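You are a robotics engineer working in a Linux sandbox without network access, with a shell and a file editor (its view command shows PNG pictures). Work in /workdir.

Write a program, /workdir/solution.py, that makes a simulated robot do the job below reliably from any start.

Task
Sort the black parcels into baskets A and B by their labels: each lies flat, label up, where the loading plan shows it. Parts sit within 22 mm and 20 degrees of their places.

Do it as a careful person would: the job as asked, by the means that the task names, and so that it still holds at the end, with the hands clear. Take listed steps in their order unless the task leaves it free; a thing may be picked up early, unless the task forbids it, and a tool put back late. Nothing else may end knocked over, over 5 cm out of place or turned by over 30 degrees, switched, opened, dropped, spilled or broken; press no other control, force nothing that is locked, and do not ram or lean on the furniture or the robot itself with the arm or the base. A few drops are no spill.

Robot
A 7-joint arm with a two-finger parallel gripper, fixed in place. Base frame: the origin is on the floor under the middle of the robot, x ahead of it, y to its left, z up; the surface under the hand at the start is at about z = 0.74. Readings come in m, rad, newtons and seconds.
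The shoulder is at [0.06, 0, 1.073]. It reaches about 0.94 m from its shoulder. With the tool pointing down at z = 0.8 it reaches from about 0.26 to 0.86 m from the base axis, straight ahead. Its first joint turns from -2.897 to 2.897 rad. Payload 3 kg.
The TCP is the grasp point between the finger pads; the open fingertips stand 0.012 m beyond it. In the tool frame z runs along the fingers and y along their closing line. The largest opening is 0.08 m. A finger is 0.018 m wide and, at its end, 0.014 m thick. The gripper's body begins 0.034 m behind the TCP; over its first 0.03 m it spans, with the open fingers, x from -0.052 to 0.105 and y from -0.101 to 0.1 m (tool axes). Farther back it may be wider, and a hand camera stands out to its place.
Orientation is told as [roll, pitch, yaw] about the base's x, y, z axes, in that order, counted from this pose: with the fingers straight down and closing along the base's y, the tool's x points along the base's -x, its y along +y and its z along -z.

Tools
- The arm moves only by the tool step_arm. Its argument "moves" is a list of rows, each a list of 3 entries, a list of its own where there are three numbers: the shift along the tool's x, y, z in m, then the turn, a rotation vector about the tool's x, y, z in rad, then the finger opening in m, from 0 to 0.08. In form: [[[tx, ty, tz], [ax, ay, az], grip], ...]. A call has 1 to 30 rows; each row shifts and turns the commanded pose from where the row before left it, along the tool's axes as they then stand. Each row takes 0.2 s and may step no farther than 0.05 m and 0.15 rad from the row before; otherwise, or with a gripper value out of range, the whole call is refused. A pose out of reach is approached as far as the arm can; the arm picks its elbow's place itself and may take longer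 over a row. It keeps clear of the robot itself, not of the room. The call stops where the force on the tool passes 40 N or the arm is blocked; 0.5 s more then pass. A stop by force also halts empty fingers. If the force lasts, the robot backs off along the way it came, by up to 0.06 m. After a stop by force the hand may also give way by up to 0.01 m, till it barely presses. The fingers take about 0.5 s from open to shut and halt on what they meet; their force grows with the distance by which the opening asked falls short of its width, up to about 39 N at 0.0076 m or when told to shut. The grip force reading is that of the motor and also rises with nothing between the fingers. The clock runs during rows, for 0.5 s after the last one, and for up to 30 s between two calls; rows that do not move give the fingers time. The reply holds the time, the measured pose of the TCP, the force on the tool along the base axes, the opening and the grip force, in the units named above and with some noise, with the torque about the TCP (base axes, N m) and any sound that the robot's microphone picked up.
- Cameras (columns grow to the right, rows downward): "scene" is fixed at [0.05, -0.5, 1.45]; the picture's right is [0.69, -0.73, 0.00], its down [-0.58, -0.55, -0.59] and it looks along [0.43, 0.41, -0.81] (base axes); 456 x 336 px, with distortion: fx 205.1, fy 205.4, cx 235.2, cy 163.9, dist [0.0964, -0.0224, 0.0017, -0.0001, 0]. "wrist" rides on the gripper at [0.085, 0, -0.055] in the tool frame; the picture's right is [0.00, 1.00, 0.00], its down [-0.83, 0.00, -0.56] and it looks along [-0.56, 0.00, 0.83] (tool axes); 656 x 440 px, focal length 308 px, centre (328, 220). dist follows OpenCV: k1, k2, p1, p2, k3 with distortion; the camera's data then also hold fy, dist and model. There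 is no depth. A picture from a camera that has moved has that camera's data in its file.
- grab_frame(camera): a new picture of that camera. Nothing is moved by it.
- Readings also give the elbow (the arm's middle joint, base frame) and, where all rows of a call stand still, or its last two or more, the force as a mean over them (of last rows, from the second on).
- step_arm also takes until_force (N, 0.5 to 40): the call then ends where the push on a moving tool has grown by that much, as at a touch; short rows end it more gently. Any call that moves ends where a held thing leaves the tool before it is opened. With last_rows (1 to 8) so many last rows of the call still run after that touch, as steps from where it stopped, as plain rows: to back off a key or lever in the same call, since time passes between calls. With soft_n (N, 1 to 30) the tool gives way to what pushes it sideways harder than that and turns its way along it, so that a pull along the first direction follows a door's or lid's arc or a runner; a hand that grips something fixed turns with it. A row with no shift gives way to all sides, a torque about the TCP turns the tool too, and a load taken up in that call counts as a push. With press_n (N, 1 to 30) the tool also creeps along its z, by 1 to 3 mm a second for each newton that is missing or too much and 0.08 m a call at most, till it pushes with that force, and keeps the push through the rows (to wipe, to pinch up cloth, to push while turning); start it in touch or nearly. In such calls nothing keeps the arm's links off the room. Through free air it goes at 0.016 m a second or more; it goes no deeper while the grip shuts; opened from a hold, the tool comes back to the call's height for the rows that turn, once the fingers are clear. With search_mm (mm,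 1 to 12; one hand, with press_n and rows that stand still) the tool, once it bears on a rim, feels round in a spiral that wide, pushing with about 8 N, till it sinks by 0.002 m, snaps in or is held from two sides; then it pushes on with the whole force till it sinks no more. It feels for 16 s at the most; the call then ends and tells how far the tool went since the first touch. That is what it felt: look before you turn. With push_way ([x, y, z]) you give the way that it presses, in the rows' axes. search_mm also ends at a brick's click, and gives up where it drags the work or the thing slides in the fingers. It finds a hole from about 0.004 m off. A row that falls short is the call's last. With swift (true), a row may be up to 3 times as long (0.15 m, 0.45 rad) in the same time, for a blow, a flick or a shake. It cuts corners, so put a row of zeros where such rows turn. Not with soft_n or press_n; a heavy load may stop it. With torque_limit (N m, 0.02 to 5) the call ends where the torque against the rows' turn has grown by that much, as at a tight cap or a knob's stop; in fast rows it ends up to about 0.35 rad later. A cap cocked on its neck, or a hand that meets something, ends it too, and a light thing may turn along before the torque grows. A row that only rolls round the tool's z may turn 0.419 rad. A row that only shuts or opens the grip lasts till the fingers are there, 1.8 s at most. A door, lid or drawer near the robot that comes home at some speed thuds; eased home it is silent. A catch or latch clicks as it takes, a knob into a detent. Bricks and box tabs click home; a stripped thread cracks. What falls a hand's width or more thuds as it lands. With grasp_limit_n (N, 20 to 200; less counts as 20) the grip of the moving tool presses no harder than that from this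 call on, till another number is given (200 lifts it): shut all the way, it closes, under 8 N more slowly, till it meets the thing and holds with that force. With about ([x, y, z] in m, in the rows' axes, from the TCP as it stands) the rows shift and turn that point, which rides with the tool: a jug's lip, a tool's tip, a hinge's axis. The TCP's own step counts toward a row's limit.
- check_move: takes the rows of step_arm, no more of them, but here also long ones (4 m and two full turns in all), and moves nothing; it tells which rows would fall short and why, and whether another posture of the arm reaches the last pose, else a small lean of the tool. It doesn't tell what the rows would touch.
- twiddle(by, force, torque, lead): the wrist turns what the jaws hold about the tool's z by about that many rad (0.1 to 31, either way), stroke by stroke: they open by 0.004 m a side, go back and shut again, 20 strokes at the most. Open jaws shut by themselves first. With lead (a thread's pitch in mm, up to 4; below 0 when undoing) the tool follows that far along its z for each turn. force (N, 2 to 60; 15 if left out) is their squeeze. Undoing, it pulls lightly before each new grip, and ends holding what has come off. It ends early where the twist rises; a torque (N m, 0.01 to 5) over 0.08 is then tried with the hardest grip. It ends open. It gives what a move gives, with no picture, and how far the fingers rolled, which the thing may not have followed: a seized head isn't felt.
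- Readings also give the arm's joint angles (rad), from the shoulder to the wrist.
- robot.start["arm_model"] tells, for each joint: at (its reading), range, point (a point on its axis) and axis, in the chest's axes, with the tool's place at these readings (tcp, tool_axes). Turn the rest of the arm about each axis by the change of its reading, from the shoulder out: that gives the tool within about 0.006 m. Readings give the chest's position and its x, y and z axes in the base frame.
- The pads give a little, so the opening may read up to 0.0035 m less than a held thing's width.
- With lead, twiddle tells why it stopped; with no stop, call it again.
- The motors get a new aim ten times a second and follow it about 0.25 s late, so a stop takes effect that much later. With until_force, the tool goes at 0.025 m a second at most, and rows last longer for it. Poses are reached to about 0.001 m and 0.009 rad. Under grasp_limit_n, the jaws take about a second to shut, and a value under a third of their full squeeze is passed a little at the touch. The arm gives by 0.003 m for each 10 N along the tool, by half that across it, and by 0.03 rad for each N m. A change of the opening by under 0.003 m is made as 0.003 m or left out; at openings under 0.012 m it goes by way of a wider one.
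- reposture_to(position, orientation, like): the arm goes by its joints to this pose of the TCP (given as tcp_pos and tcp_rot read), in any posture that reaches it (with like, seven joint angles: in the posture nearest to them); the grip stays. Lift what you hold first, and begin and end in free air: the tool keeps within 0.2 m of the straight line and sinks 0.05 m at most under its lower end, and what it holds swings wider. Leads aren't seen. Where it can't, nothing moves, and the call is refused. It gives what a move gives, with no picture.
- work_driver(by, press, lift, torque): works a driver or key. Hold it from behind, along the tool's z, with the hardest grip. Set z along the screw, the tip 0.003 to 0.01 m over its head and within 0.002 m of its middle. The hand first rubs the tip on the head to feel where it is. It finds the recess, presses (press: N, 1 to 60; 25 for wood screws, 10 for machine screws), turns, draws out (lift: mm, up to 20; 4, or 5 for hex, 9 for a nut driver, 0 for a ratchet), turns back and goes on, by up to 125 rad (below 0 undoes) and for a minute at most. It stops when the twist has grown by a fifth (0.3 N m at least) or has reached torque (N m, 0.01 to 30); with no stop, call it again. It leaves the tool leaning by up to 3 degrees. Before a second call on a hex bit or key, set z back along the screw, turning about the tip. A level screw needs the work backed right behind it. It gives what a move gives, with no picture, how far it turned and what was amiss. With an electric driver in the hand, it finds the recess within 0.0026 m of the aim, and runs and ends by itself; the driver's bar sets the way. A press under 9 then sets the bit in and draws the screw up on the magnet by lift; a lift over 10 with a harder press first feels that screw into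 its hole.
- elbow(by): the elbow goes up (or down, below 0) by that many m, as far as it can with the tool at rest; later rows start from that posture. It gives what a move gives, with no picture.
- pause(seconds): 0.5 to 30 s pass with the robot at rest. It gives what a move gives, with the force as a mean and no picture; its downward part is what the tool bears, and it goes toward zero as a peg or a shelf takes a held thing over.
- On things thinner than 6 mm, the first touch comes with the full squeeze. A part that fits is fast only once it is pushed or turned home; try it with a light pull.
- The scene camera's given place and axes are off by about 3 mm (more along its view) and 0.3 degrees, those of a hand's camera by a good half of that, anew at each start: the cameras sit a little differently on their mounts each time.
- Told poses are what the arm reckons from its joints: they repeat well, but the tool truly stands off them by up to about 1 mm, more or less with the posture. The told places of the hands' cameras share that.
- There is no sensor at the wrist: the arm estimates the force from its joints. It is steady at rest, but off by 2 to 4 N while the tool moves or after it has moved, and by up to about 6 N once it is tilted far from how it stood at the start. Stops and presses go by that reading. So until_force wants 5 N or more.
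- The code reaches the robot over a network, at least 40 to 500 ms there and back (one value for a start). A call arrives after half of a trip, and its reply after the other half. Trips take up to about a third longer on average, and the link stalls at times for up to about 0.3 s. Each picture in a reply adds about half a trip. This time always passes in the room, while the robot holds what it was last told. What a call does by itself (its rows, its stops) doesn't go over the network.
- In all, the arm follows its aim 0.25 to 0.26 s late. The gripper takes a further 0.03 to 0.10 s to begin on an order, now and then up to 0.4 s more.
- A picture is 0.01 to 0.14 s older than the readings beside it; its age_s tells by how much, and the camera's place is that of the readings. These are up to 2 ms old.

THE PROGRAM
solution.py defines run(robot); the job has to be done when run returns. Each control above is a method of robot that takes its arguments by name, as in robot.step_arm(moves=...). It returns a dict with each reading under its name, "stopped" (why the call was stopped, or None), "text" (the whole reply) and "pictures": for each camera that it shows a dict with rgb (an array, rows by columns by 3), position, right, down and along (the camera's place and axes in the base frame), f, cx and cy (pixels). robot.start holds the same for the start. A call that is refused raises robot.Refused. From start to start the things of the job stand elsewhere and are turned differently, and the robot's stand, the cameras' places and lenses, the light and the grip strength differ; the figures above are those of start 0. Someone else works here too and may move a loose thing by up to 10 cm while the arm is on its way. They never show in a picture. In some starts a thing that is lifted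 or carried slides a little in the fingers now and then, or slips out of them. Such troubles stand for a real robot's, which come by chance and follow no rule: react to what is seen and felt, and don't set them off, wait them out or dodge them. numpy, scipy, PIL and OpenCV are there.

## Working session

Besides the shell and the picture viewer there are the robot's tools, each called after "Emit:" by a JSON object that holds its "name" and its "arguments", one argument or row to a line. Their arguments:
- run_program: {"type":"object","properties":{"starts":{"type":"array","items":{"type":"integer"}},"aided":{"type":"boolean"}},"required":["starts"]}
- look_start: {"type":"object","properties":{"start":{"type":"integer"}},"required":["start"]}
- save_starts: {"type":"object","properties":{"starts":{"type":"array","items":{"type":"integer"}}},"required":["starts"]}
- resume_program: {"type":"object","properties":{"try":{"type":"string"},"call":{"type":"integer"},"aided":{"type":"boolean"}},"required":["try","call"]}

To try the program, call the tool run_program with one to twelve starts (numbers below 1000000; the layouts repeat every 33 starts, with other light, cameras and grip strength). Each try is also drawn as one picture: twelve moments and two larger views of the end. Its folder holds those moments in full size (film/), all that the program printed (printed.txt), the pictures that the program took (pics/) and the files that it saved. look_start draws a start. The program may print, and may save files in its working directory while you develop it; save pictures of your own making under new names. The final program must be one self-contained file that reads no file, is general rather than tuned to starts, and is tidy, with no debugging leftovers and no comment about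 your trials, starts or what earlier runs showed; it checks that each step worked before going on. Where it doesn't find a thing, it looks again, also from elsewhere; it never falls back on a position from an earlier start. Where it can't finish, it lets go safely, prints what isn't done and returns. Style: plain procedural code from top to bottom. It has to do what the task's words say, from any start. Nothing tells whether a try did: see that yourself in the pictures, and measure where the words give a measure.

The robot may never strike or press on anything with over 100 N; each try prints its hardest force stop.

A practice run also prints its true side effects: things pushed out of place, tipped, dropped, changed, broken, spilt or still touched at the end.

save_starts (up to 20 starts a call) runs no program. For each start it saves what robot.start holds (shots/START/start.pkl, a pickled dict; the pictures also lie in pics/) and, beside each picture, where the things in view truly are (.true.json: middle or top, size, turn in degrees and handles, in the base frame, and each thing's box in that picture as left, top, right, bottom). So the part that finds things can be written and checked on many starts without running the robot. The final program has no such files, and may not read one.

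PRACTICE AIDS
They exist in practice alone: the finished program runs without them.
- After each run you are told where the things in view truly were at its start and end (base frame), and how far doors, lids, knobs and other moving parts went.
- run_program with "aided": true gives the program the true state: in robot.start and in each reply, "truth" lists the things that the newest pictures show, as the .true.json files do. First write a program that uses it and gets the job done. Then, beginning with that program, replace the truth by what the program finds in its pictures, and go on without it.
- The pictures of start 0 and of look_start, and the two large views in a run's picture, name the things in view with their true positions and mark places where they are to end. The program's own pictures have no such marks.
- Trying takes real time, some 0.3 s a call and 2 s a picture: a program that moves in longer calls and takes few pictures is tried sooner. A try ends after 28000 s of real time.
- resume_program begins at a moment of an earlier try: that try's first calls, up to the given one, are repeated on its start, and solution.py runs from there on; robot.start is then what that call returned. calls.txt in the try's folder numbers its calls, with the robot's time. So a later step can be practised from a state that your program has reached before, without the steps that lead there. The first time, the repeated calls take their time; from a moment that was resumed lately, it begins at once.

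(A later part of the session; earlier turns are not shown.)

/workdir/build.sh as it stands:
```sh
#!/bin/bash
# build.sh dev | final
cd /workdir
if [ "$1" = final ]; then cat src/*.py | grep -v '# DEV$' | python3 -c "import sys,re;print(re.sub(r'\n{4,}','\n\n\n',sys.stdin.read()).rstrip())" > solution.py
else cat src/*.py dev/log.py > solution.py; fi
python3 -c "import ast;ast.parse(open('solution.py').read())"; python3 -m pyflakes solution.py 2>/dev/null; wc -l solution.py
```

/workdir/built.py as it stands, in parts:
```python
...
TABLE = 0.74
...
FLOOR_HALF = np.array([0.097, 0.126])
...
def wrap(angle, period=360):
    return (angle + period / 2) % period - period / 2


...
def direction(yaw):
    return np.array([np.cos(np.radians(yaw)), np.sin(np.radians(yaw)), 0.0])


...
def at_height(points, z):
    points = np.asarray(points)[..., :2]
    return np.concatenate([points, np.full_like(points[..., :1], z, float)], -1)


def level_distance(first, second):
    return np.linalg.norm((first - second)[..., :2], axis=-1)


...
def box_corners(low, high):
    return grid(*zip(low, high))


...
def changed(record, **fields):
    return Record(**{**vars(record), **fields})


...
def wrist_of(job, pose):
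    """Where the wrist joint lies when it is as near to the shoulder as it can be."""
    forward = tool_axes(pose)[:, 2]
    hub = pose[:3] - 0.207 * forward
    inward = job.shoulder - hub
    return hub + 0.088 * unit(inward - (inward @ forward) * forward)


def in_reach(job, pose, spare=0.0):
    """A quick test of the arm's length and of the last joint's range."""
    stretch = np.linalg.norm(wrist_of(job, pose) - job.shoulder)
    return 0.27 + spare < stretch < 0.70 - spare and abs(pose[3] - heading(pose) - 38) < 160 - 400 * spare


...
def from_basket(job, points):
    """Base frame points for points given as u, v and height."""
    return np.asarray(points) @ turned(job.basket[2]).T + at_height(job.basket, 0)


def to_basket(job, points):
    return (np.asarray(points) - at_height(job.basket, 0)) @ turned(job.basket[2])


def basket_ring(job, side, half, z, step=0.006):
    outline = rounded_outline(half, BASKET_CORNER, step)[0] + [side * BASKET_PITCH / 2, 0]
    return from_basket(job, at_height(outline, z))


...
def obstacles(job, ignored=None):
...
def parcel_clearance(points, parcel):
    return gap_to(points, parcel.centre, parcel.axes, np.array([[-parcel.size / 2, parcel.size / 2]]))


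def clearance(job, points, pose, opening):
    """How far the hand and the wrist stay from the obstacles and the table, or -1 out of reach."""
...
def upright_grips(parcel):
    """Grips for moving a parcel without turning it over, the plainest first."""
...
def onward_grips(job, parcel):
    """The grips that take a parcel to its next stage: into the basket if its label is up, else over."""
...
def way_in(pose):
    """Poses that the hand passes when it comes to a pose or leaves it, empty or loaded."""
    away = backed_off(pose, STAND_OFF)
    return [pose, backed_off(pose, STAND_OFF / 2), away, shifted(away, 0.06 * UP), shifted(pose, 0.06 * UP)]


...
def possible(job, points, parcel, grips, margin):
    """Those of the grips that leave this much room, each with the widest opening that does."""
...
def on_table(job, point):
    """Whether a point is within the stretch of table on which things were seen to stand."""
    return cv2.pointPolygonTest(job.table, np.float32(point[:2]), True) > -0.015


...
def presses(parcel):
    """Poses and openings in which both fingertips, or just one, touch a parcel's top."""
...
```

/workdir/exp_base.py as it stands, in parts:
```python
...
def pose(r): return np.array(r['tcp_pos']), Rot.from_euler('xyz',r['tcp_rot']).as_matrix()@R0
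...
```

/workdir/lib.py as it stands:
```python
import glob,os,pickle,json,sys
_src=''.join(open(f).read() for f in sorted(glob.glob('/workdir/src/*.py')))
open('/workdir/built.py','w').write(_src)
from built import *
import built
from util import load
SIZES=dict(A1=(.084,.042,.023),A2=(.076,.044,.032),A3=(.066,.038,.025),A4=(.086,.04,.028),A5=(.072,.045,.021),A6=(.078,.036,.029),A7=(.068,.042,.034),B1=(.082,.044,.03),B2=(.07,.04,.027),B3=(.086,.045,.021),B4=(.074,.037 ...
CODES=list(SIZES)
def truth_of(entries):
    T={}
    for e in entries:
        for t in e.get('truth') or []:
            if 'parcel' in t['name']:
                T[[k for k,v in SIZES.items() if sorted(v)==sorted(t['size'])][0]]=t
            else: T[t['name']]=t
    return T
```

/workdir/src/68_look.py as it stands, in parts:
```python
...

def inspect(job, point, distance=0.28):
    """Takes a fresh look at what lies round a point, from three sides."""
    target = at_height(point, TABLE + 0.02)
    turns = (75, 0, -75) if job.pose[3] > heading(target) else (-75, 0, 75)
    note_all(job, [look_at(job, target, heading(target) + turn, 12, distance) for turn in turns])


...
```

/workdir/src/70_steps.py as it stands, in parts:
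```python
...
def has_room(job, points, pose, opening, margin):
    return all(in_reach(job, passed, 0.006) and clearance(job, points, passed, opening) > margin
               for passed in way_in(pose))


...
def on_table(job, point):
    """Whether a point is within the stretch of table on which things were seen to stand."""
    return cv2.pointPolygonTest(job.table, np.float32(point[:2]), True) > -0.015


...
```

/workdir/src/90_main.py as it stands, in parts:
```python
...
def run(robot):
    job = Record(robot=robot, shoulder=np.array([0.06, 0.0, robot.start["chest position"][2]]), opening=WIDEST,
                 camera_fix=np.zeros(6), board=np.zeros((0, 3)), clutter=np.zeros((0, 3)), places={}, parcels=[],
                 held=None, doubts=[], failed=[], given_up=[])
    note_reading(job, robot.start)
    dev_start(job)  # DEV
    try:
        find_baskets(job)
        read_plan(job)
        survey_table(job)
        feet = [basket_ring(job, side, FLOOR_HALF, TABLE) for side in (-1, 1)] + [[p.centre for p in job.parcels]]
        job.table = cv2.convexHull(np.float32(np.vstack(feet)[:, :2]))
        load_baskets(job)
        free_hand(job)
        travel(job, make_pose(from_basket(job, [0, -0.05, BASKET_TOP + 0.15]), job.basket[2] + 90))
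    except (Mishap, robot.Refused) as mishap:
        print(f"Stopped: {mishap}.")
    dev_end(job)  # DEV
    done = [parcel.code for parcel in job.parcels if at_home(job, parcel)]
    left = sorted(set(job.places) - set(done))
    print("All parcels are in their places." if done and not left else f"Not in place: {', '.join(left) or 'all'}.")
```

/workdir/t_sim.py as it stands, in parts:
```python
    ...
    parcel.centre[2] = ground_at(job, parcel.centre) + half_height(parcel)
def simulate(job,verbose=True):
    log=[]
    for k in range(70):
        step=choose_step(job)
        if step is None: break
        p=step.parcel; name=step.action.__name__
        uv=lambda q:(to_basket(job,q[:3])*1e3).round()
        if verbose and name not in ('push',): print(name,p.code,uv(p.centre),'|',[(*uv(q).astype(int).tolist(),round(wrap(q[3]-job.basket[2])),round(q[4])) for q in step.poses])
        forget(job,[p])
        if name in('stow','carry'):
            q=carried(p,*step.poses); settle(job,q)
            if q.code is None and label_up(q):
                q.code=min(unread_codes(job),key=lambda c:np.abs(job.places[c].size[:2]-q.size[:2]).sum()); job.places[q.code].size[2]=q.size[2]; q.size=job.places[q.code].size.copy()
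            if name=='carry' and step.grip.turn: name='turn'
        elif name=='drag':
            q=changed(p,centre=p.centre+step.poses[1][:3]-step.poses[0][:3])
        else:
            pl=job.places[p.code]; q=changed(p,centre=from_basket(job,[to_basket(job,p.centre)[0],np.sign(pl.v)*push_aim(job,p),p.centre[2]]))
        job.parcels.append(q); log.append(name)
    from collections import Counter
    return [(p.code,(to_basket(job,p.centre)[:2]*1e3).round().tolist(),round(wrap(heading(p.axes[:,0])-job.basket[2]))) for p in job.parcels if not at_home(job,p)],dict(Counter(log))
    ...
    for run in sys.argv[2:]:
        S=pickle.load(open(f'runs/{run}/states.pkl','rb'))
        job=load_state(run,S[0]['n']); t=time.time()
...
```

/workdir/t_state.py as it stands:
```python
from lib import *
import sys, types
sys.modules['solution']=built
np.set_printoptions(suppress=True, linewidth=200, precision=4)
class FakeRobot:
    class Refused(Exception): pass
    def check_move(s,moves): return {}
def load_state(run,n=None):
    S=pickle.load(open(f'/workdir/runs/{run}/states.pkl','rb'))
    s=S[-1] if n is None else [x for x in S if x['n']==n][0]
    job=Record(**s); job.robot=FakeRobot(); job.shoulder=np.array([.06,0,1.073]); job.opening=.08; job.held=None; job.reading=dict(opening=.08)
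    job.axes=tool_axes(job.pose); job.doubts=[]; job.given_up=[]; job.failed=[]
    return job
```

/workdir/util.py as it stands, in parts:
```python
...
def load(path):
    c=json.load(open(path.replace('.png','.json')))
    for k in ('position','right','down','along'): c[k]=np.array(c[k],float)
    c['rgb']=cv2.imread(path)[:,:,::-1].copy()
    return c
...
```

```bash
cd /workdir && cat > t_1.py <<'EOF'
from t_sim import *
for run in ('011_start10','011_start6'):
    job=load_state(run,None)
    p=[p for p in job.parcels if p.code=='A6'][0]
    pts=obstacles(job,p)
    print(to_basket(job,job.board), to_basket(job,p.centre), np.linalg.norm(p.centre[:2]))
    rows=[]
    for g in upright_grips(p):
        c=[clearance(job,pts,q,g.width+.007) for q in way_in(g.pose)]
        r=[np.linalg.norm(wrist_of(job,q)-job.shoulder) for q in way_in(g.pose)]
        if c[0]>0: print(np.r_[to_basket(job,g.pose[:3]),wrap(g.pose[3]-job.basket[2]),g.pose[4]],np.array(c),np.array(r).round(3))
EOF
python3 t_1.py
```

```text
[[-0.1377  0.1925  0.74  ]
 [-0.146   0.3491  1.011 ]
 [ 0.277   0.2145  0.74  ]
 [ 0.2686  0.3711  1.011 ]] [-0.261   0.2301  0.7541] 0.847472659160082
[ -0.261    0.2301   0.759  -75.9216  18.    ] [0.007  0.007  0.007  0.0253 0.0206] [0.696 0.685 0.675 0.669 0.686]
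[[-0.1288  0.2011  0.74  ]
 [-0.1549  0.356   1.012 ]
 [ 0.28    0.2698  0.74  ]
 [ 0.2539  0.4248  1.012 ]] [-0.2649  0.2048  0.7548] 0.8028921639383707
```

```bash
cd /workdir && cat > t_1.py <<'EOF'
from t_sim import *
for run in ('011_start6',):
    S=pickle.load(open(f'runs/{run}/states.pkl','rb'))
    job=load_state(run,S[0]['n']); simulate(job)
    p=[p for p in job.parcels if p.code=='A6'][0]
    pts=obstacles(job,p)
    print(to_basket(job,at_height(job.table[:,0],0)))
    T=[pr for pr in presses(p) if clearance(job,pts,*pr)>.004]
    print(len(T),[(round(wrap(t[0][3]-job.basket[2])),t[0][4],t[1]) for t in T[:20]])
    print(parcel_clearance(pts,p))
    for L in (.035,.07,.12):
        for yaw in (135,150,180,210,225):
            q=changed(p,centre=p.centre+L*direction(job.basket[2]+yaw))
            print(L,yaw,on_table(job,q.centre),round(parcel_clearance(pts,q),3),len(list(possible(job,pts,q,upright_grips(q),.012))),len(list(possible(job,pts,q,onward_grips(job,q),.012))))
EOF
python3 t_1.py
```

```text
stow B1 [-484. -156.  754.] | [(-484, -156, 756, -33, 0), (75, 26, 759, -180, 0)]
stow A1 [451. 254. 754.] | [(451, 254, 756, 16, 0), (-170, 26, 759, 180, 0)]
stow B3 [402. 117. 751.] | [(402, 117, 756, -3, 0), (75, 26, 759, 180, 0)]
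carry A7 [311. 152. 756.] | [(311, 152, 756, 169, 0), (375, 175, 756, 139, 0)]
stow A7 [375. 175. 756.] | [(375, 175, 756, -131, 0), (-170, -27, 759, -180, 0)]
stow A5 [494.   5. 751.] | [(494, 5, 756, 49, 0), (-171, -27, 759, -180, 0)]
carry A2 [-311.  -39.  755.] | [(-319, -44, 759, -147, 18), (-333, -30, 759, -147, 18)]
stow A2 [-325.  -25.  755.] | [(-333, -30, 756, 33, 0), (-85, 27, 759, 0, 0)]
carry B2 [-358. -123.  754.] | [(-358, -123, 756, -173, 0), (-375, -150, 756, -143, 0)]
stow B2 [-375. -150.  754.] | [(-375, -150, 756, 37, 0), (171, 27, 759, 0, 0)]
stow B6 [361. -86. 753.] | [(361, -86, 756, 90, 0), (170, -26, 759, 0, 0)]
carry None [-469.  -29.  753.] | [(-463, -20, 759, 56, 18), (-394, -92, 759, 56, 18)]
carry None [-400. -100.  753.] | [(-411, -117, 759, -124, 45), (-397, -95, 797, -124, -45)]
carry None [-400. -100.  776.] | [(-403, -105, 797, 56, -45), (-391, -118, 759, -64, 45)]
stow B4 [-400. -100.  753.] | [(-400, -100, 756, 116, 0), (170, 27, 759, 0, 0)]
carry None [343.  21. 753.] | [(343, 21, 756, 175, 0), (375, 25, 756, 175, 0)]
carry None [375.  25. 753.] | [(376, 41, 759, 85, 45), (397, -5, 789, 55, -45)]
carry None [400.  -0. 772.] | [(403, 5, 789, -125, -45), (413, -9, 759, -35, 45)]
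stow A3 [400.  -0. 753.] | [(400, 0, 756, 145, 0), (-170, 27, 759, 180, 0)]
drag B5 [-317.   87.  755.] | [(-317, 87, 782, 15, 0), (-378, 52, 782, 15, 0)]
stow B5 [-378.   52.  755.] | [(-378, 52, 756, 159, 0), (75, -28, 759, 180, 0)]
drag A4 [-419.  112.  754.] | [(-419, 109, 781, 90, -17), (-383, 74, 781, 90, -17)]
stow A4 [-383.   77.  754.] | [(-383, 77, 756, 52, 0), (-75, 27, 759, 0, 0)]
[[ 0.4515  0.2538  0.    ]
 [-0.2653  0.2043  0.    ]
 [-0.4188  0.1124  0.    ]
 [-0.4686 -0.0286  0.    ]
 [-0.4838 -0.156   0.    ]
 [ 0.1926 -0.1258  0.    ]
 [ 0.1985 -0.1246  0.    ]
 [ 0.3607 -0.0861  0.    ]
 [ 0.4939  0.0047  0.    ]]
10 [(-60, np.float64(17.0), 0.0), (-45, np.float64(17.0), 0.0), (-45, np.float64(0.0), 0.08), (-75, np.float64(17.0), 0.08), (-60, np.float64(17.0), 0.08), (-75, np.float64(17.0), 0.08), (-60, np.float64(17.0), 0.08), (-45, np.float64(17.0), 0.08), (105, np.float64(-17.0), 0.08), (105, np.float64(-17.0), 0.08)]
0.03
0.035 135 False 0.03 0 0
0.035 150 False 0.03 0 0
0.035 180 False 0.03 0 0
0.035 210 True 0.03 0 0
0.035 225 True 0.03 0 0
0.07 135 False 0.03 0 0
0.07 150 False 0.03 0 0
0.07 180 False 0.03 0 0
0.07 210 True 0.03 0 0
0.07 225 True 0.03 0 0
0.12 135 False 0.03 0 0
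0.12 150 False 0.03 0 0
0.12 180 False 0.03 0 0
0.12 210 True 0.03 0 0
0.12 225 True 0.03 0 0
```

```bash
cd /workdir && cat > t_1.py <<'EOF'
from t_sim import *
for run in ('011_start6',):
    S=pickle.load(open(f'runs/{run}/states.pkl','rb'))
    job=load_state(run,S[0]['n']); simulate(job,False)
    p=[p for p in job.parcels if p.code=='A6'][0]
    pts=obstacles(job,p)
    print('robot',to_basket(job,np.zeros(3)), 'clutter',to_basket(job,job.clutter).min(0),to_basket(job,job.clutter).max(0))
    for L,yaw in ((.07,225),(.12,225),(.12,240)):
        q=changed(p,centre=p.centre+L*direction(job.basket[2]+yaw))
        print(L,yaw,to_basket(job,q.centre),np.linalg.norm(q.centre[:2]))
        for g in upright_grips(q):
            if level_distance(g.pose[:3],q.centre)>.001 or g.width>.05: continue
            c=[clearance(job,pts,w,g.width+.007) for w in way_in(g.pose)]
            r=[np.linalg.norm(wrist_of(job,w)-job.shoulder) for w in way_in(g.pose)]
            print('  ',round(wrap(g.pose[3]-job.basket[2])),g.pose[4],np.array(c).round(3),np.array(r).round(3))
EOF
python3 t_1.py
```

```text
robot [ 0.1216 -0.4992  0.    ] clutter [-0.702 -0.032  0.74 ] [-0.558  0.1    0.82 ]
0.07 225 [-0.3148  0.1548  0.7548] 0.7862496391920462
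   -19 0.0 [-1. -1. -1. -1. -1.] [0.697 0.694 0.692 0.689 0.691]
   161 0.0 [-0.02  -0.003  0.019  0.03   0.03 ] [0.697 0.694 0.692 0.689 0.691]
   -19 18.0 [-1. -1. -1. -1. -1.] [0.654 0.644 0.635 0.628 0.644]
   161 18.0 [-1. -1. -1. -1. -1.] [0.752 0.756 0.76  0.758 0.747]
   -19 -18.0 [-1. -1. -1. -1. -1.] [0.752 0.756 0.76  0.758 0.747]
   161 -18.0 [-0.022 -0.021 -0.007  0.03   0.005] [0.654 0.644 0.635 0.628 0.644]
   -19 35.0 [-1. -1. -1. -1. -1.] [0.628 0.613 0.598 0.587 0.614]
   161 35.0 [-1. -1. -1. -1. -1.] [0.809 0.818 0.828 0.826 0.804]
   -19 -30.0 [-1. -1. -1. -1. -1.] [0.792 0.8   0.808 0.806 0.787]
   161 -30.0 [-0.022 -0.022 -0.016  0.016 -0.011] [0.634 0.62  0.607 0.597 0.621]
0.12 225 [-0.3501  0.1195  0.7548] 0.7780087042285098
   -19 0.0 [-1. -1. -1. -1. -1.] [0.693 0.69  0.687 0.684 0.686]
   161 0.0 [-0.002  0.009  0.019  0.03   0.03 ] [0.693 0.69  0.687 0.684 0.686]
   -19 18.0 [-1. -1. -1. -1. -1.] [0.648 0.637 0.628 0.622 0.637]
   161 18.0 [-1. -1. -1. -1. -1.] [0.75  0.754 0.758 0.757 0.745]
   -19 -18.0 [-1. -1. -1. -1. -1.] [0.75  0.754 0.758 0.757 0.745]
   161 -18.0 [-0.009 -0.013 -0.01   0.03   0.004] [0.648 0.637 0.628 0.622 0.637]
   -19 35.0 [-1. -1. -1. -1. -1.] [0.621 0.606 0.59  0.579 0.606]
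   161 35.0 [-1. -1. -1. -1. -1.] [0.809 0.818 0.828 0.826 0.804]
   -19 -30.0 [-1. -1. -1. -1. -1.] [0.791 0.799 0.808 0.806 0.786]
   161 -30.0 [-0.009 -0.021 -0.021  0.016 -0.008] [0.627 0.613 0.599 0.589 0.614]
0.12 240 [-0.3253  0.1004  0.7548] 0.7478197405225896
   -19 0.0 [-1. -1. -1. -1. -1.] [0.663 0.659 0.657 0.654 0.655]
   161 0.0 [-0.011 -0.003  0.019  0.03   0.03 ] [0.663 0.659 0.657 0.654 0.655]
   -19 18.0 [-1. -1. -1. -1. -1.] [0.618 0.607 0.598 0.591 0.607]
   161 18.0 [-1. -1. -1. -1. -1.] [0.719 0.723 0.727 0.726 0.714]
   -19 -18.0 [-1. -1. -1. -1. -1.] [0.719 0.723 0.727 0.726 0.714]
   161 -18.0 [-0.019 -0.02  -0.007  0.03   0.005] [0.618 0.607 0.598 0.591 0.607]
   -19 35.0 [-1. -1. -1. -1. -1.] [0.592 0.576 0.561 0.549 0.577]
   161 35.0 [-1. -1. -1. -1. -1.] [0.778 0.787 0.797 0.795 0.772]
   -19 -30.0 [-1. -1. -1. -1. -1.] [0.76  0.768 0.777 0.775 0.755]
   161 -30.0 [-0.022 -0.02  -0.018  0.026 -0.012] [0.598 0.584 0.57  0.559 0.584]
```

```bash
cd /workdir && ls shots | tr '\n' ' '; ls shots/0 shots/0/pics; cat > t_lay.py <<'EOF'
from t_state import *
L={}
for s in sorted(int(x) for x in os.listdir('shots')):
    E=[dict(truth=json.load(open(f))) for f in glob.glob(f'shots/{s}/pics/*.true.json')]
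    E=[dict(truth=e['truth'] if isinstance(e['truth'],list) else e['truth'].get('things')) for e in E]
    T=truth_of(E); L[s]=T
    b=T.get('double basket')
    if b is None: print(s,'no basket',list(T)); continue
    if s==0: print(b,T.get('A1'),T.get('loading plan'))
    job=Record(basket=np.r_[b['middle'][:2],b['turn']]) if 'turn' in b else None
    if job is None: break
EOF
python3 t_lay.py
```

```text
0 1 10 11 12 13 14 15 16 17 18 19 2 3 4 5 6 7 8 9 shots/0:
pics
start.pkl

shots/0/pics:
000_scene.json
000_scene.png
000_wrist.json
000_wrist.png
0 no basket []
1 no basket []
```

```bash
cd /workdir; for s in 2 3 10; do ls shots/$s/pics; done; find shots start0 pics -name '*.true.json' | wc -l; f=$(find shots -name '*.true.json' | head -1); echo $f; head -c 900 $f
```

```text
000_scene.json
000_scene.png
000_scene.true.json
000_wrist.json
000_wrist.png
000_wrist.true.json
000_scene.json
000_scene.png
000_scene.true.json
000_wrist.json
000_wrist.png
000_wrist.true.json
000_scene.json
000_scene.png
000_scene.true.json
000_wrist.json
000_wrist.png
000_wrist.true.json
20
shots/3/pics/000_wrist.true.json
{"time_s": 0.0, "things": [{"name": "route parcel", "centre": [0.748, 0.073, 0.752], "size": [0.084, 0.042, 0.023], "yaw": 97.0, "tilt": 0, "foot_top_z": [0.74, 0.763], "box": [181, 292, 236, 318]}, {"name": "route parcel", "centre": [0.14, 0.541, 0.756], "size": [0.076, 0.044, 0.032], "yaw": -39.0, "tilt": 0, "foot_top_z": [0.74, 0.772]}, {"name": "route parcel", "centre": [0.604, 0.105, 0.753], "size": [0.066, 0.038, 0.025], "yaw": 17.0, "tilt": 180, "foot_top_z": [0.74, 0.765], "box": [187, 222, 233, 265]}, {"name": "route parcel", "centre": [0.063, 0.752, 0.754], "size": [0.086, 0.04, 0.028], "yaw": 65.0, "tilt": 0, "foot_top_z": [0.74, 0.768]}, {"name": "route parcel",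 "centre": [0.633, -0.06, 0.751], "size": [0.072, 0.045, 0.021], "yaw": -107.0, "tilt": 0, "foot_top_z": [0.74, 0.761], "box": [82, 238, 138, 274]}, {"name": "route parcel", "centre": [0.248, 0.728, 0.755], "size": [0.
```

```bash
cd /workdir && python3 - <<'EOF'
def sub(f,a,b,n=1):
    s=open(f).read(); assert s.count(a)>=1,(f,a); open(f,'w').write(s.replace(a,b) if n==0 else s.replace(a,b,n))
sub('src/70_steps.py','''    return cv2.pointPolygonTest(job.table, np.float32(point[:2]), True) > -0.015
''','''    return cv2.pointPolygonTest(job.table, np.float32(point[:2]), True) > -0.008
''')
sub('src/70_steps.py','''    return all(in_reach(job, passed, 0.006) and clearance(job, points, passed, opening) > margin
               for passed in way_in(pose))
''','''    return all(clearance(job, points, passed, opening) > margin for passed in way_in(pose))
''')
sub('src/68_look.py','''def inspect(job, point''','''def outline_table(job):
    """The rectangle along the baskets that holds all that stands on the table."""
    feet = [basket_ring(job, side, FLOOR_HALF, TABLE) for side in (-1, 1)]
    feet = to_basket(job, np.vstack([*feet, job.board, *(parcel.centre for parcel in job.parcels)]))
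    return cv2.convexHull(np.float32(from_basket(job, box_corners(feet.min(0), feet.max(0)))[:, :2]))


def inspect(job, point''')
sub('src/90_main.py','''        feet = [basket_ring(job, side, FLOOR_HALF, TABLE) for side in (-1, 1)] + [[p.centre for p in job.parcels]]
        job.table = cv2.convexHull(np.float32(np.vstack(feet)[:, :2]))
''','''        job.table = outline_table(job)
''')
EOF
sed -i 's/def simulate(job,verbose=True):/def simulate(job,verbose=True):\n    job.table=outline_table(job)/' t_sim.py
./build.sh dev;  python3 t_sim.py q 011_start10 011_start2 011_start3 011_start6
```

```text
1666 solution.py
011_start10 13 [] {'stow': 13, 'push': 9, 'turn': 4, 'carry': 4, 'drag': 2} 7
011_start2 13 [] {'stow': 13, 'push': 9, 'turn': 4, 'carry': 3, 'drag': 1} 6
011_start3 13 [] {'stow': 13, 'push': 9, 'turn': 4, 'carry': 4, 'drag': 2} 8
011_start6 13 [('A6', [-265.0, 204.0], -19)] {'stow': 12, 'push': 9, 'carry': 5, 'turn': 4, 'drag': 2} 19
```

Emit:
{"name": "run_program", "arguments": {
  "starts": [0,1,4,5,7,10]
}}

```text
start 0: the program ran to its end; ended at 1399 s after 797 calls; force stops 0; side effects: none; picture: runs/012_start0/film.png
truly, at the start (base frame, m): 
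truly, at the end (base frame, m): route parcel middle [0.599, 0.09, 0.755], turned -90.0 degrees; route parcel middle [0.597, -0.005, 0.759], turned -89.0 degrees; route parcel middle [0.531, 0.09, 0.756], turned -90.0 degrees; route parcel middle [0.538, -0.006, 0.757], turned -90.0 degrees; route parcel middle [0.465, 0.089, 0.754], turned -90.0 degrees; route parcel middle [0.474, -0.004, 0.758], turned -90.0 degrees; route parcel middle [0.404, 0.09, 0.76], turned -90.0 degrees; route parcel middle [0.597, -0.153, 0.758], turned -90.0 degrees; route parcel middle [0.598, -0.249, 0.757], turned -89.0 degrees; route parcel middle [0.53, -0.154, 0.754], turned -90.0 degrees; route parcel middle [0.539, -0.252, 0.756], turned -90.0 degrees; route parcel middle [0.464, -0.155, 0.759], turned -90.0 degrees; route parcel middle [0.473, -0.249, 0.755], turned -90.0 degrees; double basket middle [0.501, -0.08, 0.785], turned -90.0 degrees; loading plan middle [0.825, 0.007, 0.873], turned -84.0 degrees
truly, parts that move: brown mailer right inner wall turns from 90 (shut) to 0 (open) degrees: 0 at the start, 0 to 0 on the way, 0 at the end
[-365.   -1.  755.] yaw 117 up [0. 0. 1.] size [76. 44. 30.] | [(-365, -1, 756, 117, 0), (-75, 27, 759, 0, 0)]
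in hand: no label
hover rim [-1.1 -2.1 -0.7] 0.67
   #660 stopped: stopped in row 17: the force on the tool changed by as much as was asked; the commanded pose now lies on the row's line, as far along as the tool got [0.5287, -0.0057, 0.7594] [0.6, 1.3, 1.8]
== #668 t=1164 cpu=45 n=13 push A2 [-75.  27. 758.] yaw 0 up [0. 0. 1.] size [76. 44. 30.] | [(-76, -27, 759, 0, 0), (-76, 27, 759, 0, 0), (-76, -1, 759, 0, 0), (-76, 27, 759, 0, 0)]
== #683 t=1191 cpu=45 n=13 stow A4 [-442.  145.  754.] yaw -112 up [0. 0. 1.] size [87. 39. 27.] | [(-442, 145, 756, -112, 0), (-75, 27, 759, 0, 0)]
in hand: no label
hover rim [-0.2  0.4 -0.6] 0.5
   #699 stopped: stopped in row 17: the force on the tool changed by as much as was asked; the commanded pose now lies on the row's line, as far along as the tool got [0.5263, -0.0053, 0.7595] [0.1, 1.3, 1.9]
== #707 t=1239 cpu=47 n=13 push A4 [-74.  25. 756.] yaw 0 up [0. 0. 1.] size [87. 39. 27.] | [(-76, -17, 759, 0, 0), (-76, 4, 759, 0, 0)]
== #719 t=1260 cpu=49 n=13 drag A6 [-307.  150.  755.] yaw -23 up [0. 0. 1.] size [77. 35. 30.] | [(-307, 150, 782, -60, 0), (-341, 159, 782, -60, 0)]
   #727 stopped: stopped in row 6: the force on the tool changed by as much as was asked; the commanded pose now lies on the row's line, as far along as the tool got [0.6522, 0.2276, 0.781] [-1.0, -0.4, 2.7]
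== #734 t=1292 cpu=51 n=13 carry A6 [-342.  159.  755.] yaw -23 up [0. 0. 1.] size [77. 35. 29.] | [(-351, 163, 759, 157, 18), (-385, 74, 759, -173, 18)]
   #745 stopped: stopped in row 9: the force on the tool changed by as much as was asked; the commanded pose now lies on the row's line, as far along as the tool got [0.5772, 0.305, 0.7585] [-0.8, 1.8, 0.8]
== #753 t=1323 cpu=52 n=13 stow A6 [-374.   76.  755.] yaw 7 up [0. 0. 1.] size [77. 35. 29.] | [(-374, 76, 756, 7, 0), (-75, -27, 759, 0, 0)]
in hand: no label
hover rim [0.3 0.1 0.8] 0.68
   #768 stopped: stopped in row 17: the force on the tool changed by as much as was asked; the commanded pose now lies on the row's line, as far along as the tool got [0.4742, -0.0037, 0.7586] [1.1, 0.8, 1.0]
== #775 t=1362 cpu=54 n=13 check
== #793 t=1392 cpu=57 n=13 check
END # 797 t 1399.2 cpu 57
A1 -0,1,0 | A2 1,-1,1 | A3 0,-3,1 | A4 1,4,0 | A5 0,-5,-0 | A6 -0,5,-1 | A7 0,-1,-0 | B1 -2,0,0 | B2 0,1,1 | B3 -1,-2,1 | B4 3,6,1 | B5 1,-4,1 | B6 2,4,-0 | 
All parcels are in their places.

start 1: the program ran to its end; ended at 1586 s after 1023 calls; force stops 0; side effects: none; picture: runs/012_start1/film.png
truly, at the start (base frame, m): 
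truly, at the end (base frame, m): route parcel middle [0.286, 0.556, 0.755], turned -45.0 degrees; route parcel middle [0.352, 0.491, 0.759], turned -44.0 degrees; route parcel middle [0.238, 0.506, 0.756], turned -45.0 degrees; route parcel middle [0.312, 0.449, 0.757], turned -45.0 degrees; route parcel middle [0.193, 0.458, 0.754], turned -45.0 degrees; route parcel middle [0.269, 0.688, 0.755], turned 87.0 degrees; route parcel middle [0.15, 0.417, 0.76], turned -44.0 degrees; route parcel middle [0.458, 0.381, 0.758], turned -45.0 degrees; route parcel middle [0.528, 0.318, 0.757], turned -44.0 degrees; route parcel middle [0.411, 0.332, 0.754], turned -45.0 degrees; route parcel middle [0.485, 0.275, 0.756], turned -44.0 degrees; route parcel middle [0.366, 0.285, 0.759], turned -44.0 degrees; route parcel middle [0.44, 0.227, 0.755], turned -45.0 degrees; double basket middle [0.34, 0.368, 0.785], turned -45.0 degrees; loading plan middle [0.623, 0.56, 0.873], turned -39.0 degrees
truly, parts that move: brown mailer right inner wall turns from 90 (shut) to 0 (open) degrees: 0 at the start, 0 to 0 on the way, 0 at the end
retched; short by 0.007 m and 0.14 rad; another posture of 
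== #920 t=1418 cpu=65 n=13 drag A4 [-465.  167.  753.] yaw 13 up [0. 0. 1.] size [85. 39. 26.] | [(-465, 164, 780, 90, -17), (-440, 121, 780, 90, -17)]
   #927 stopped: stopped in row 6: the force on the tool changed by as much as was asked; the commanded pose now lies on the row's line, as far along as the tool got [0.1238, 0.8116, 0.7812] [2.8, -0.7, 1.3]
   #934 short: row 6, 7, 8, 9, 10, 11 (row 6: the arm is stretched; short by 0.011 m and 0.279 rad; another posture of the ar
   #935 short: row 6, 7, 8, 9, 10, 11, 12, 13 (row 6: the arm is stretched; short by 0.015 m and 0.332 rad; another posture o
   #936 short: row 6, 7, 8, 9, 10, 11, 12, 13 (row 6: the arm is stretched; short by 0.012 m and 0.279 rad; another posture o
   #937 short: row 6, 7, 8, 9, 10, 11, 12, 13 (row 6: the arm is stretched; short by 0.006 m and 0.14 rad; another posture of
== #938 t=1440 cpu=65 n=13 carry A4 [-462.  170.  753.] yaw 13 up [0. 0. 1.] size [85. 39. 27.] | [(-442, 174, 759, -167, -30), (-370, 6, 759, 103, -30)]
   #949 stopped: stopped in row 9: the force on the tool changed by as much as was asked; the commanded pose now lies on the row's line, as far along as the tool got [0.0801, 0.6321, 0.7593] [3.3, -0.5, 2.6]
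== #957 t=1472 cpu=66 n=13 stow A4 [-376.   24.  754.] yaw -77 up [0. 0. 1.] size [85. 39. 27.] | [(-376, 24, 756, -77, 0), (-75, 27, 759, 0, 0)]
in hand: no label
hover rim [ 2.4 -2.9 -1. ] 0.64
   #973 stopped: stopped in row 17: the force on the tool changed by as much as was asked; the commanded pose now lies on the row's line, as far along as the tool got [0.3042, 0.4389, 0.7593] [0.8, -0.3, 4.4]
== #981 t=1516 cpu=68 n=13 push A4 [-76.  25. 757.] yaw 1 up [0. 0. 1.] size [85. 39. 27.] | [(-76, -17, 759, 0, 0), (-76, 3, 759, 0, 0)]
== #992 t=1535 cpu=69 n=13 check
blob [  1.0471  -0.3836 113.7495   0.0929   0.0204   0.0269] 0.0033 (0, 2, 1) 3 [0.6, np.float32(0.57)]
blob [  1.0471  -0.3836 113.7495   0.0929   0.0204   0.0269] 0.0033 (0, 2, 1) 3 [0.6, np.float32(0.57)]
blob [  1.0471  -0.3836 113.7493   0.0929   0.0204   0.0269] 0.0033 (0, 2, 1) 3 [0.6, np.float32(0.57)]
blob [ 1.2787 -0.0951 90.7472  0.0363  0.0767  0.0297] 0.001 (1, 0, 2) 2 [0.6, np.float32(0.37)]
== #1019 t=1577 cpu=74 n=13 check
END # 1023 t 1585.7 cpu 74
A1 -1,-0,0 | A2 -3,-1,1 | A3 -0,-5,0 | A4 -2,6,-0 | A5 1,-7,0 | A7 -1,-2,1 | B1 -1,-5,0 | B2 0,1,1 | B3 0,-8,-0 | B4 -1,5,1 | B5 2,-8,1 | B6 1,2,0 | 
Not in place: A6.

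start 4: the program ran to its end; ended at 2939 s after 1862 calls; force stops 0; side effects: none; picture: runs/012_start4/film.png
truly, at the start (base frame, m): 
truly, at the end (base frame, m): route parcel middle [0.253, 0.59, 0.755], turned -45.0 degrees; route parcel middle [0.32, 0.524, 0.759], turned -45.0 degrees; route parcel middle [0.205, 0.543, 0.756], turned -45.0 degrees; route parcel middle [0.268, 0.476, 0.757], turned -45.0 degrees; route parcel middle [0.158, 0.496, 0.754], turned -45.0 degrees; route parcel middle [0.225, 0.428, 0.758], turned -44.0 degrees; route parcel middle [0.115, 0.455, 0.76], turned -45.0 degrees; route parcel middle [0.426, 0.418, 0.758], turned -44.0 degrees; route parcel middle [0.494, 0.353, 0.757], turned -44.0 degrees; route parcel middle [0.378, 0.371, 0.754], turned -45.0 degrees; route parcel middle [0.449, 0.312, 0.756], turned -43.0 degrees; route parcel middle [0.331, 0.325, 0.759], turned -44.0 degrees; route parcel middle [0.404, 0.264, 0.755], turned -45.0 degrees; double basket middle [0.304, 0.404, 0.785], turned -45.0 degrees; loading plan middle [0.504, 0.715, 0.873], turned -45.0 degrees
truly, parts that move: brown mailer right inner wall turns from 90 (shut) to 0 (open) degrees: 0 at the start, 0 to 0 on the way, 0 at the end
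e force on the tool changed by as much as was asked; the commanded pose now lies on the row's line, as far along as the tool got [0.2687, 0.4748, 0.7594] [-0.2, 0.1, -0.4]
== #1730 t=2699 cpu=98 n=13 carry B4 [-508.  -63.  753.] yaw -44 up [0. 0. 1.] size [73. 37. 27.] | [(-508, -63, 756, 136, 0), (-450, -100, 756, 136, 0)]
   #1741 stopped: stopped in row 9: the force on the tool changed by as much as was asked; the commanded pose now lies on the row's line, as far along as the tool got [-0.0852, 0.6498, 0.7571] [0.0, -1.4, -0.2]
== #1749 t=2732 cpu=99 n=13 stow B4 [-449. -100.  753.] yaw -44 up [0. 0. 1.] size [73. 37. 26.] | [(-449, -100, 756, -44, 0), (170, 27, 759, 0, 0)]
in hand: no label
hover rim [-0.1 -1.2 -0.5] 0.65
   #1765 stopped: stopped in row 17: the force on the tool changed by as much as was asked; the commanded pose now lies on the row's line, as far along as the tool got [0.4437, 0.3026, 0.7592] [-1.0, -0.9, -0.3]
== #1773 t=2782 cpu=101 n=13 push B4 [170.  27. 756.] yaw 1 up [0. 0. 1.] size [73. 37. 27.] | [(169, -14, 759, 0, 0), (169, 5, 759, 0, 0)]
== #1785 t=2802 cpu=102 n=13 drag B6 [330. -84. 752.] yaw -76 up [0. 0. 1.] size [80. 43. 25.] | [(330, -84, 777, 150, 0), (365, -84, 777, 150, 0)]
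   #1792 stopped: stopped in row 6: the force on the tool changed by as much as was asked; the commanded pose now lies on the row's line, as far along as the tool got [0.4782, 0.1105, 0.7759] [-1.0, -1.4, -1.0]
== #1799 t=2827 cpu=103 n=13 carry B6 [365. -85. 752.] yaw -76 up [0. 0. 1.] size [80. 43. 25.] | [(365, -85, 756, 104, 0), (375, -75, 756, 134, 0)]
   #1810 stopped: stopped in row 9: the force on the tool changed by as much as was asked; the commanded pose now lies on the row's line, as far along as the tool got [0.5188, 0.0864, 0.7558] [-0.3, 0.1, 0.2]
== #1818 t=2858 cpu=104 n=13 stow B6 [376. -74. 752.] yaw -46 up [0. 0. 1.] size [80. 43. 25.] | [(376, -74, 756, -46, 0), (170, -28, 759, 0, 0)]
in hand: no label
hover rim [-0.4 -0.8  0.1] 0.47
   #1833 stopped: stopped in row 17: the force on the tool changed by as much as was asked; the commanded pose now lies on the row's line, as far along as the tool got [0.404, 0.2642, 0.7586] [-0.6, -1.3, -0.8]
== #1840 t=2900 cpu=106 n=13 check
== #1858 t=2932 cpu=110 n=13 check
END # 1862 t 2938.9 cpu 110
A1 3,1,0 | A2 3,0,-0 | A3 1,-3,0 | A4 -1,-6,0 | A5 1,-4,-0 | A6 2,-6,0 | A7 -1,1,0 | B1 3,0,0 | B2 2,2,1 | B3 1,-4,-0 | B4 -1,4,1 | B5 0,-5,1 | B6 -1,3,0 | 
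All parcels are in their places.

start 5: the program ran to its end; ended at 1127 s after 715 calls; force stops 0; side effects: none; picture: runs/012_start5/film.png
truly, at the start (base frame, m): 
truly, at the end (base frame, m): route parcel middle [0.359, 0.485, 0.755], turned -45.0 degrees; route parcel middle [0.426, 0.42, 0.759], turned -44.0 degrees; route parcel middle [0.317, 0.446, 0.756], turned -44.0 degrees; route parcel middle [0.378, 0.371, 0.757], turned -45.0 degrees; route parcel middle [0.274, 0.399, 0.754], turned -45.0 degrees; route parcel middle [0.33, 0.324, 0.758], turned -44.0 degrees; route parcel middle [0.226, 0.35, 0.76], turned -45.0 degrees; route parcel middle [0.531, 0.315, 0.758], turned -44.0 degrees; route parcel middle [0.601, 0.246, 0.757], turned -44.0 degrees; route parcel middle [0.492, 0.273, 0.754], turned -45.0 degrees; route parcel middle [0.557, 0.204, 0.756], turned -44.0 degrees; route parcel middle [0.445, 0.225, 0.759], turned -45.0 degrees; route parcel middle [0.513, 0.159, 0.755], turned -45.0 degrees; double basket middle [0.411, 0.298, 0.785], turned -45.0 degrees; loading plan middle [0.684, 0.495, 0.873], turned -50.0 degrees
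truly, parts that move: brown mailer right inner wall turns from 90 (shut) to 0 (open) degrees: 0 at the start, 0 to 0 on the way, 0 at the end
9, -180, 0)]
in hand: no label
hover rim [-0.2  0.6  0.1] 1.0
   #577 stopped: stopped in row 17: the force on the tool changed by as much as was asked; the commanded pose now lies on the row's line, as far along as the tool got [0.2742, 0.4006, 0.7603] [0.1, -1.6, 1.1]
== #585 t=923 cpu=39 n=13 push A7 [-169.  -25.  759.] yaw 0 up [0. 0. 1.] size [68. 42. 31.] | [(-169, 27, 759, -180, 0), (-169, -27, 759, -180, 0), (-169, 3, 759, -180, 0), (-169, -27, 759, -180, 0)]
== #600 t=947 cpu=40 n=13 stow A3 [376.  26. 754.] yaw 119 up [0. 0. 1.] size [66. 38. 27.] | [(376, 26, 756, -61, 0), (-169, 26, 759, -180, 0)]
in hand [-0.6  1.  -0.5] 0.5
hover rim [0.3 1.2 0.3] 1.0
   #616 stopped: stopped in row 17: the force on the tool changed by as much as was asked; the commanded pose now lies on the row's line, as far along as the tool got [0.3115, 0.4371, 0.7598] [0.2, -1.1, 0.4]
== #624 t=990 cpu=41 n=13 push A3 [-170.   28.  756.] yaw 0 up [0. 0. 1.] size [66. 38. 26.] | [(-169, -13, 759, -180, 0), (-169, 5, 759, -180, 0)]
== #636 t=1008 cpu=42 n=13 stow A5 [ 483. -122.  750.] yaw -89 up [0. 0. 1.] size [72. 46. 21.] | [(483, -122, 756, 91, 0), (-170, -27, 759, -180, 0)]
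in hand [ 0.9  0.9 -0. ] -0.1
hover rim [-0.   0.9  0.1] 1.0
   #650 stopped: stopped in row 17: the force on the tool changed by as much as was asked; the commanded pose now lies on the row's line, as far along as the tool got [0.2736, 0.4001, 0.7596] [-0.2, -3.0, 1.8]
== #658 t=1042 cpu=43 n=13 drag A4 [-373.  335.  754.] yaw 51 up [0. 0. 1.] size [86. 40. 29.] | [(-372, 330, 784, 105, -30), (-372, 210, 784, 105, -30)]
   #665 stopped: stopped in row 7: the force on the tool changed by as much as was asked; the commanded pose now lies on the row's line, as far along as the tool got [0.3844, 0.7985, 0.7832] [-0.4, 0.7, 2.3]
== #672 t=1065 cpu=44 n=13 stow A4 [-375.  217.  753.] yaw 52 up [0. 0. 1.] size [86. 40. 27.] | [(-375, 217, 756, 52, 0), (-75, 27, 759, 0, 0)]
in hand: no label
hover rim [-0.7  0.  -0.3] 1.0
   #686 stopped: stopped in row 17: the force on the tool changed by as much as was asked; the commanded pose now lies on the row's line, as far along as the tool got [0.3783, 0.3719, 0.7585] [-0.4, -1.1, 0.2]
== #693 t=1095 cpu=45 n=13 check
== #711 t=1120 cpu=48 n=13 check
END # 715 t 1126.6 cpu 49
A1 1,-1,0 | A2 -0,-0,1 | A3 -1,6,1 | A4 -0,-4,-0 | A5 1,6,0 | A6 -0,-8,1 | A7 2,2,-0 | B1 -2,2,0 | B2 2,1,1 | B3 1,8,-0 | B4 1,4,1 | B5 2,4,0 | B6 2,5,0 | 
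All parcels are in their places.

start 7: the program ran to its end; ended at 1351 s after 788 calls; force stops 0; side effects: none; picture: runs/012_start7/film.png
truly, at the start (base frame, m): 
truly, at the end (base frame, m): route parcel middle [0.323, 0.591, 0.755], turned -45.0 degrees; route parcel middle [0.39, 0.526, 0.759], turned -45.0 degrees; route parcel middle [0.276, 0.544, 0.756], turned -45.0 degrees; route parcel middle [0.349, 0.481, 0.757], turned -45.0 degrees; route parcel middle [0.229, 0.497, 0.754], turned -45.0 degrees; route parcel middle [0.357, 0.828, 0.755], turned 154.0 degrees; route parcel middle [0.188, 0.454, 0.76], turned -45.0 degrees; route parcel middle [0.498, 0.416, 0.758], turned -45.0 degrees; route parcel middle [0.564, 0.352, 0.757], turned -45.0 degrees; route parcel middle [0.456, 0.374, 0.754], turned -45.0 degrees; route parcel middle [0.518, 0.316, 0.756], turned -44.0 degrees; route parcel middle [0.409, 0.328, 0.759], turned -45.0 degrees; route parcel middle [0.471, 0.267, 0.755], turned -45.0 degrees; double basket middle [0.375, 0.403, 0.785], turned -45.0 degrees; loading plan middle [0.592, 0.622, 0.873], turned -45.0 degrees
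truly, parts that move: brown mailer right inner wall turns from 90 (shut) to 0 (open) degrees: 0 at the start, 0 to 0 on the way, 0 at the end
4. 36. 18.] | [(154, 2, 775, -15, -17), (172, -28, 775, -15, -17)]
replan
== #653 t=1112 cpu=48 n=13 stow B6 [ 343. -118.  752.] yaw -63 up [0. 0. 1.] size [80. 42. 24.] | [(348, -127, 756, -63, 0), (173, -28, 759, 0, 0)]
in hand [ 1.4 -0.3 -0.5] -0.1
hover rim [ 0.8  0.1 -0.1] 0.81
   #667 stopped: stopped in row 17: the force on the tool changed by as much as was asked; the commanded pose now lies on the row's line, as far along as the tool got [0.4793, 0.2595, 0.7599] [-0.7, -0.8, 0.3]
== #675 t=1147 cpu=50 n=13 carry None [287.  27. 753.] yaw 86 up [ 0.  0. -1.] size [65. 37. 27.] | [(287, 27, 759, 176, -18), (375, 0, 759, -124, -18)]
refit [1.5 0.5] 0.0 [-0.4 -0.1 -0.1] 0.0003
   #687 stopped: stopped in row 9: the force on the tool changed by as much as was asked; the commanded pose now lies on the row's line, as far along as the tool got [0.6418, 0.1383, 0.7583] [-0.4, -0.7, 0.8]
refit [-0.5 -1.3] 1.6 [-0.2  0.3  0. ] 0.0006
== #695 t=1182 cpu=51 n=13 carry None [375.  -1. 753.] yaw 148 up [ 0. -0. -1.] size [65. 37. 27.] | [(389, -10, 759, -32, 45), (403, -45, 789, -122, -45)]
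refit [0.5 2.2] -0.6 [-0.   0.3  0.1] 0.0005
   #708 stopped: stopped in row 9: the force on the tool changed by as much as was asked; the commanded pose now lies on the row's line, as far along as the tool got [0.6291, 0.0864, 0.7896] [-0.7, 0.8, 1.0]
refit [ 0.4 -0.7] -1.3 [-0.5  0.1 -0. ] 0.0005
== #716 t=1228 cpu=52 n=13 carry None [400. -50. 772.] yaw -41 up [-1.  0. -0.] size [65. 37. 27.] | [(397, -55, 789, 56, -45), (401, -34, 759, 86, 45)]
refit [3.5 1.9] 0.8 [-7.3  0.7 -0.2] 0.0013
   #728 stopped: stopped in row 9: the force on the tool changed by as much as was asked; the commanded pose now lies on the row's line, as far along as the tool got [0.6366, 0.0961, 0.756] [0.0, 0.9, -0.7]
== #736 t=1266 cpu=53 n=13 stow A3 [401. -47. 754.] yaw -93 up [0. 0. 1.] size [65. 37. 27.] | [(401, -47, 756, 87, 0), (-170, 29, 759, -180, 0)]
in hand [-0.3  0.7 -0.9] -0.6
hover rim [-1.3  0.4 -0. ] 1.0
   #750 stopped: stopped in row 17: the force on the tool changed by as much as was asked; the commanded pose now lies on the row's line, as far along as the tool got [0.276, 0.5442, 0.7587] [-0.3, -0.3, 2.4]
== #757 t=1301 cpu=56 n=13 check
== #784 t=1343 cpu=61 n=13 check
END # 788 t 1351.2 cpu 61
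A1 -0,-0,0 | A2 -2,1,0 | A3 -0,-2,-0 | A4 1,5,-1 | A5 -0,-4,-0 | A6 -239,321,-161 | A7 1,1,-0 | B1 2,-1,0 | B2 -2,1,1 | B3 2,4,-0 | B4 3,10,1 | B5 0,3,0 | B6 -6,4,0 | 
Not in place: A6.

start 10: the program ran to its end; ended at 1222 s after 842 calls; force stops 1, the hardest at 40 N; side effects: none; picture: runs/012_start10/film.png
truly, at the start (base frame, m): route parcel middle [0.736, 0.201, 0.752], turned 78.0 degrees; route parcel middle [0.101, 0.628, 0.756], turned -24.0 degrees; route parcel middle [0.632, 0.23, 0.753], turned 23.0 degrees; route parcel middle [0.202, 0.827, 0.754], turned -128.0 degrees; route parcel middle [0.588, 0.063, 0.751], turned -120.0 degrees; route parcel middle [0.316, 0.786, 0.755], turned 59.0 degrees; route parcel middle [0.757, 0.365, 0.757], turned 139.0 degrees; route parcel middle [0.02, 0.835, 0.755], turned 21.0 degrees; route parcel middle [0.022, 0.565, 0.754], turned -3.0 degrees; route parcel middle [0.678, 0.121, 0.75], turned 118.0 degrees; route parcel middle [0.025, 0.72, 0.753], turned 69.0 degrees; route parcel middle [0.172, 0.722, 0.755], turned -71.0 degrees; route parcel middle [0.528, 0.117, 0.752], turned -153.0 degrees; double basket middle [0.339, 0.438, 0.785], turned -45.0 degrees
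truly, at the end (base frame, m): route parcel middle [0.288, 0.628, 0.755], turned -45.0 degrees; route parcel middle [0.354, 0.561, 0.759], turned -45.0 degrees; route parcel middle [0.24, 0.58, 0.756], turned -45.0 degrees; route parcel middle [0.304, 0.512, 0.757], turned -45.0 degrees; route parcel middle [0.194, 0.533, 0.754], turned -45.0 degrees; route parcel middle [0.257, 0.465, 0.758], turned -44.0 degrees; route parcel middle [0.151, 0.49, 0.76], turned -45.0 degrees; route parcel middle [0.459, 0.454, 0.758], turned -45.0 degrees; route parcel middle [0.528, 0.387, 0.757], turned -44.0 degrees; route parcel middle [0.419, 0.412, 0.754], turned -45.0 degrees; route parcel middle [0.48, 0.337, 0.756], turned -45.0 degrees; route parcel middle [0.373, 0.365, 0.759], turned -45.0 degrees; route parcel middle [0.434, 0.292, 0.755], turned -45.0 degrees; double basket middle [0.34, 0.439, 0.785], turned -45.0 degrees; loading plan middle [0.598, 0.607, 0.873], turned -42.0 degrees
truly, parts that move: brown mailer right inner wall turns from 90 (shut) to 0 (open) degrees: 0 at the start, 0 to 0 on the way, 0 at the end
6 up [0. 0. 1.] size [83. 45. 28.] | [(-504, 53, 782, 150, -17), (-440, -10, 782, 150, -17)]
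   #705 stopped: stopped in row 7: the force on the tool changed by as much as was asked; the commanded pose now lies on the row's line, as far along as the tool got [0.0194, 0.8339, 0.7833] [0.6, 0.8, -0.2]
== #712 t=1015 cpu=44 n=13 stow B1 [-446.   -8.  754.] yaw 68 up [0. 0. 1.] size [83. 45. 27.] | [(-446, -8, 756, -112, 0), (75, 26, 759, -180, 0)]
in hand: no label
hover rim [-2.4  1.8  1.3] 0.91
   #726 stopped: stopped in row 17: the force on the tool changed by as much as was asked; the commanded pose now lies on the row's line, as far along as the tool got [0.4113, 0.4051, 0.761] [0.8, 1.7, 0.6]
== #734 t=1048 cpu=46 n=13 push B1 [ 74.  28. 757.] yaw 0 up [0. 0. 1.] size [83. 45. 29.] | [(76, -27, 759, -180, 0), (75, 27, 759, -180, 0), (75, 0, 759, -180, 0), (75, 27, 759, -180, 0)]
== #749 t=1073 cpu=47 n=13 stow B3 [464.  14. 751.] yaw 163 up [0. 0. 1.] size [87. 46. 22.] | [(464, 14, 756, -17, 0), (75, 24, 759, -180, 0)]
in hand: no label
hover rim [-1.6  0.5  1. ] 1.0
   #765 stopped: stopped in row 17: the force on the tool changed by as much as was asked; the commanded pose now lies on the row's line, as far along as the tool got [0.4088, 0.4045, 0.759] [-0.5, 0.8, -0.4]
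== #773 t=1113 cpu=49 n=13 push B3 [ 75.  25. 754.] yaw 0 up [0. 0. 1.] size [87. 46. 21.] | [(75, -19, 759, -180, 0), (76, 1, 759, -180, 0)]
== #785 t=1132 cpu=50 n=13 drag B5 [-319.   81.  755.] yaw -27 up [0. 0. 1.] size [66. 42. 30.] | [(-319, 81, 782, 15, 0), (-369, 81, 782, 15, 0)]
   #792 stopped: stopped in row 6: the force on the tool changed by as much as was asked; the commanded pose now lies on the row's line, as far along as the tool got [0.1703, 0.7238, 0.783] [1.2, 2.7, -0.2]
== #799 t=1155 cpu=52 n=13 stow B5 [-370.   82.  755.] yaw -26 up [0. 0. 1.] size [66. 42. 30.] | [(-370, 82, 756, 154, 0), (75, -29, 759, -180, 0)]
in hand: no label
hover rim [-1.3  2.6 -1.3] 0.87
   #813 stopped: stopped in row 17: the force on the tool changed by as much as was asked; the commanded pose now lies on the row's line, as far along as the tool got [0.3714, 0.3657, 0.7593] [1.1, 0.3, -1.4]
== #820 t=1190 cpu=53 n=13 check
== #838 t=1216 cpu=57 n=13 check
END # 842 t 1222.4 cpu 57
A1 -1,1,-0 | A2 -1,-1,-0 | A3 -1,-2,-0 | A4 -1,-6,-0 | A5 -0,-5,-0 | A6 -2,-8,1 | A7 -0,-0,-0 | B1 -1,-2,-1 | B2 -1,-1,1 | B3 -1,4,0 | B4 1,-4,-0 | B5 1,4,-0 | B6 0,-5,0 | 
All parcels are in their places.
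```

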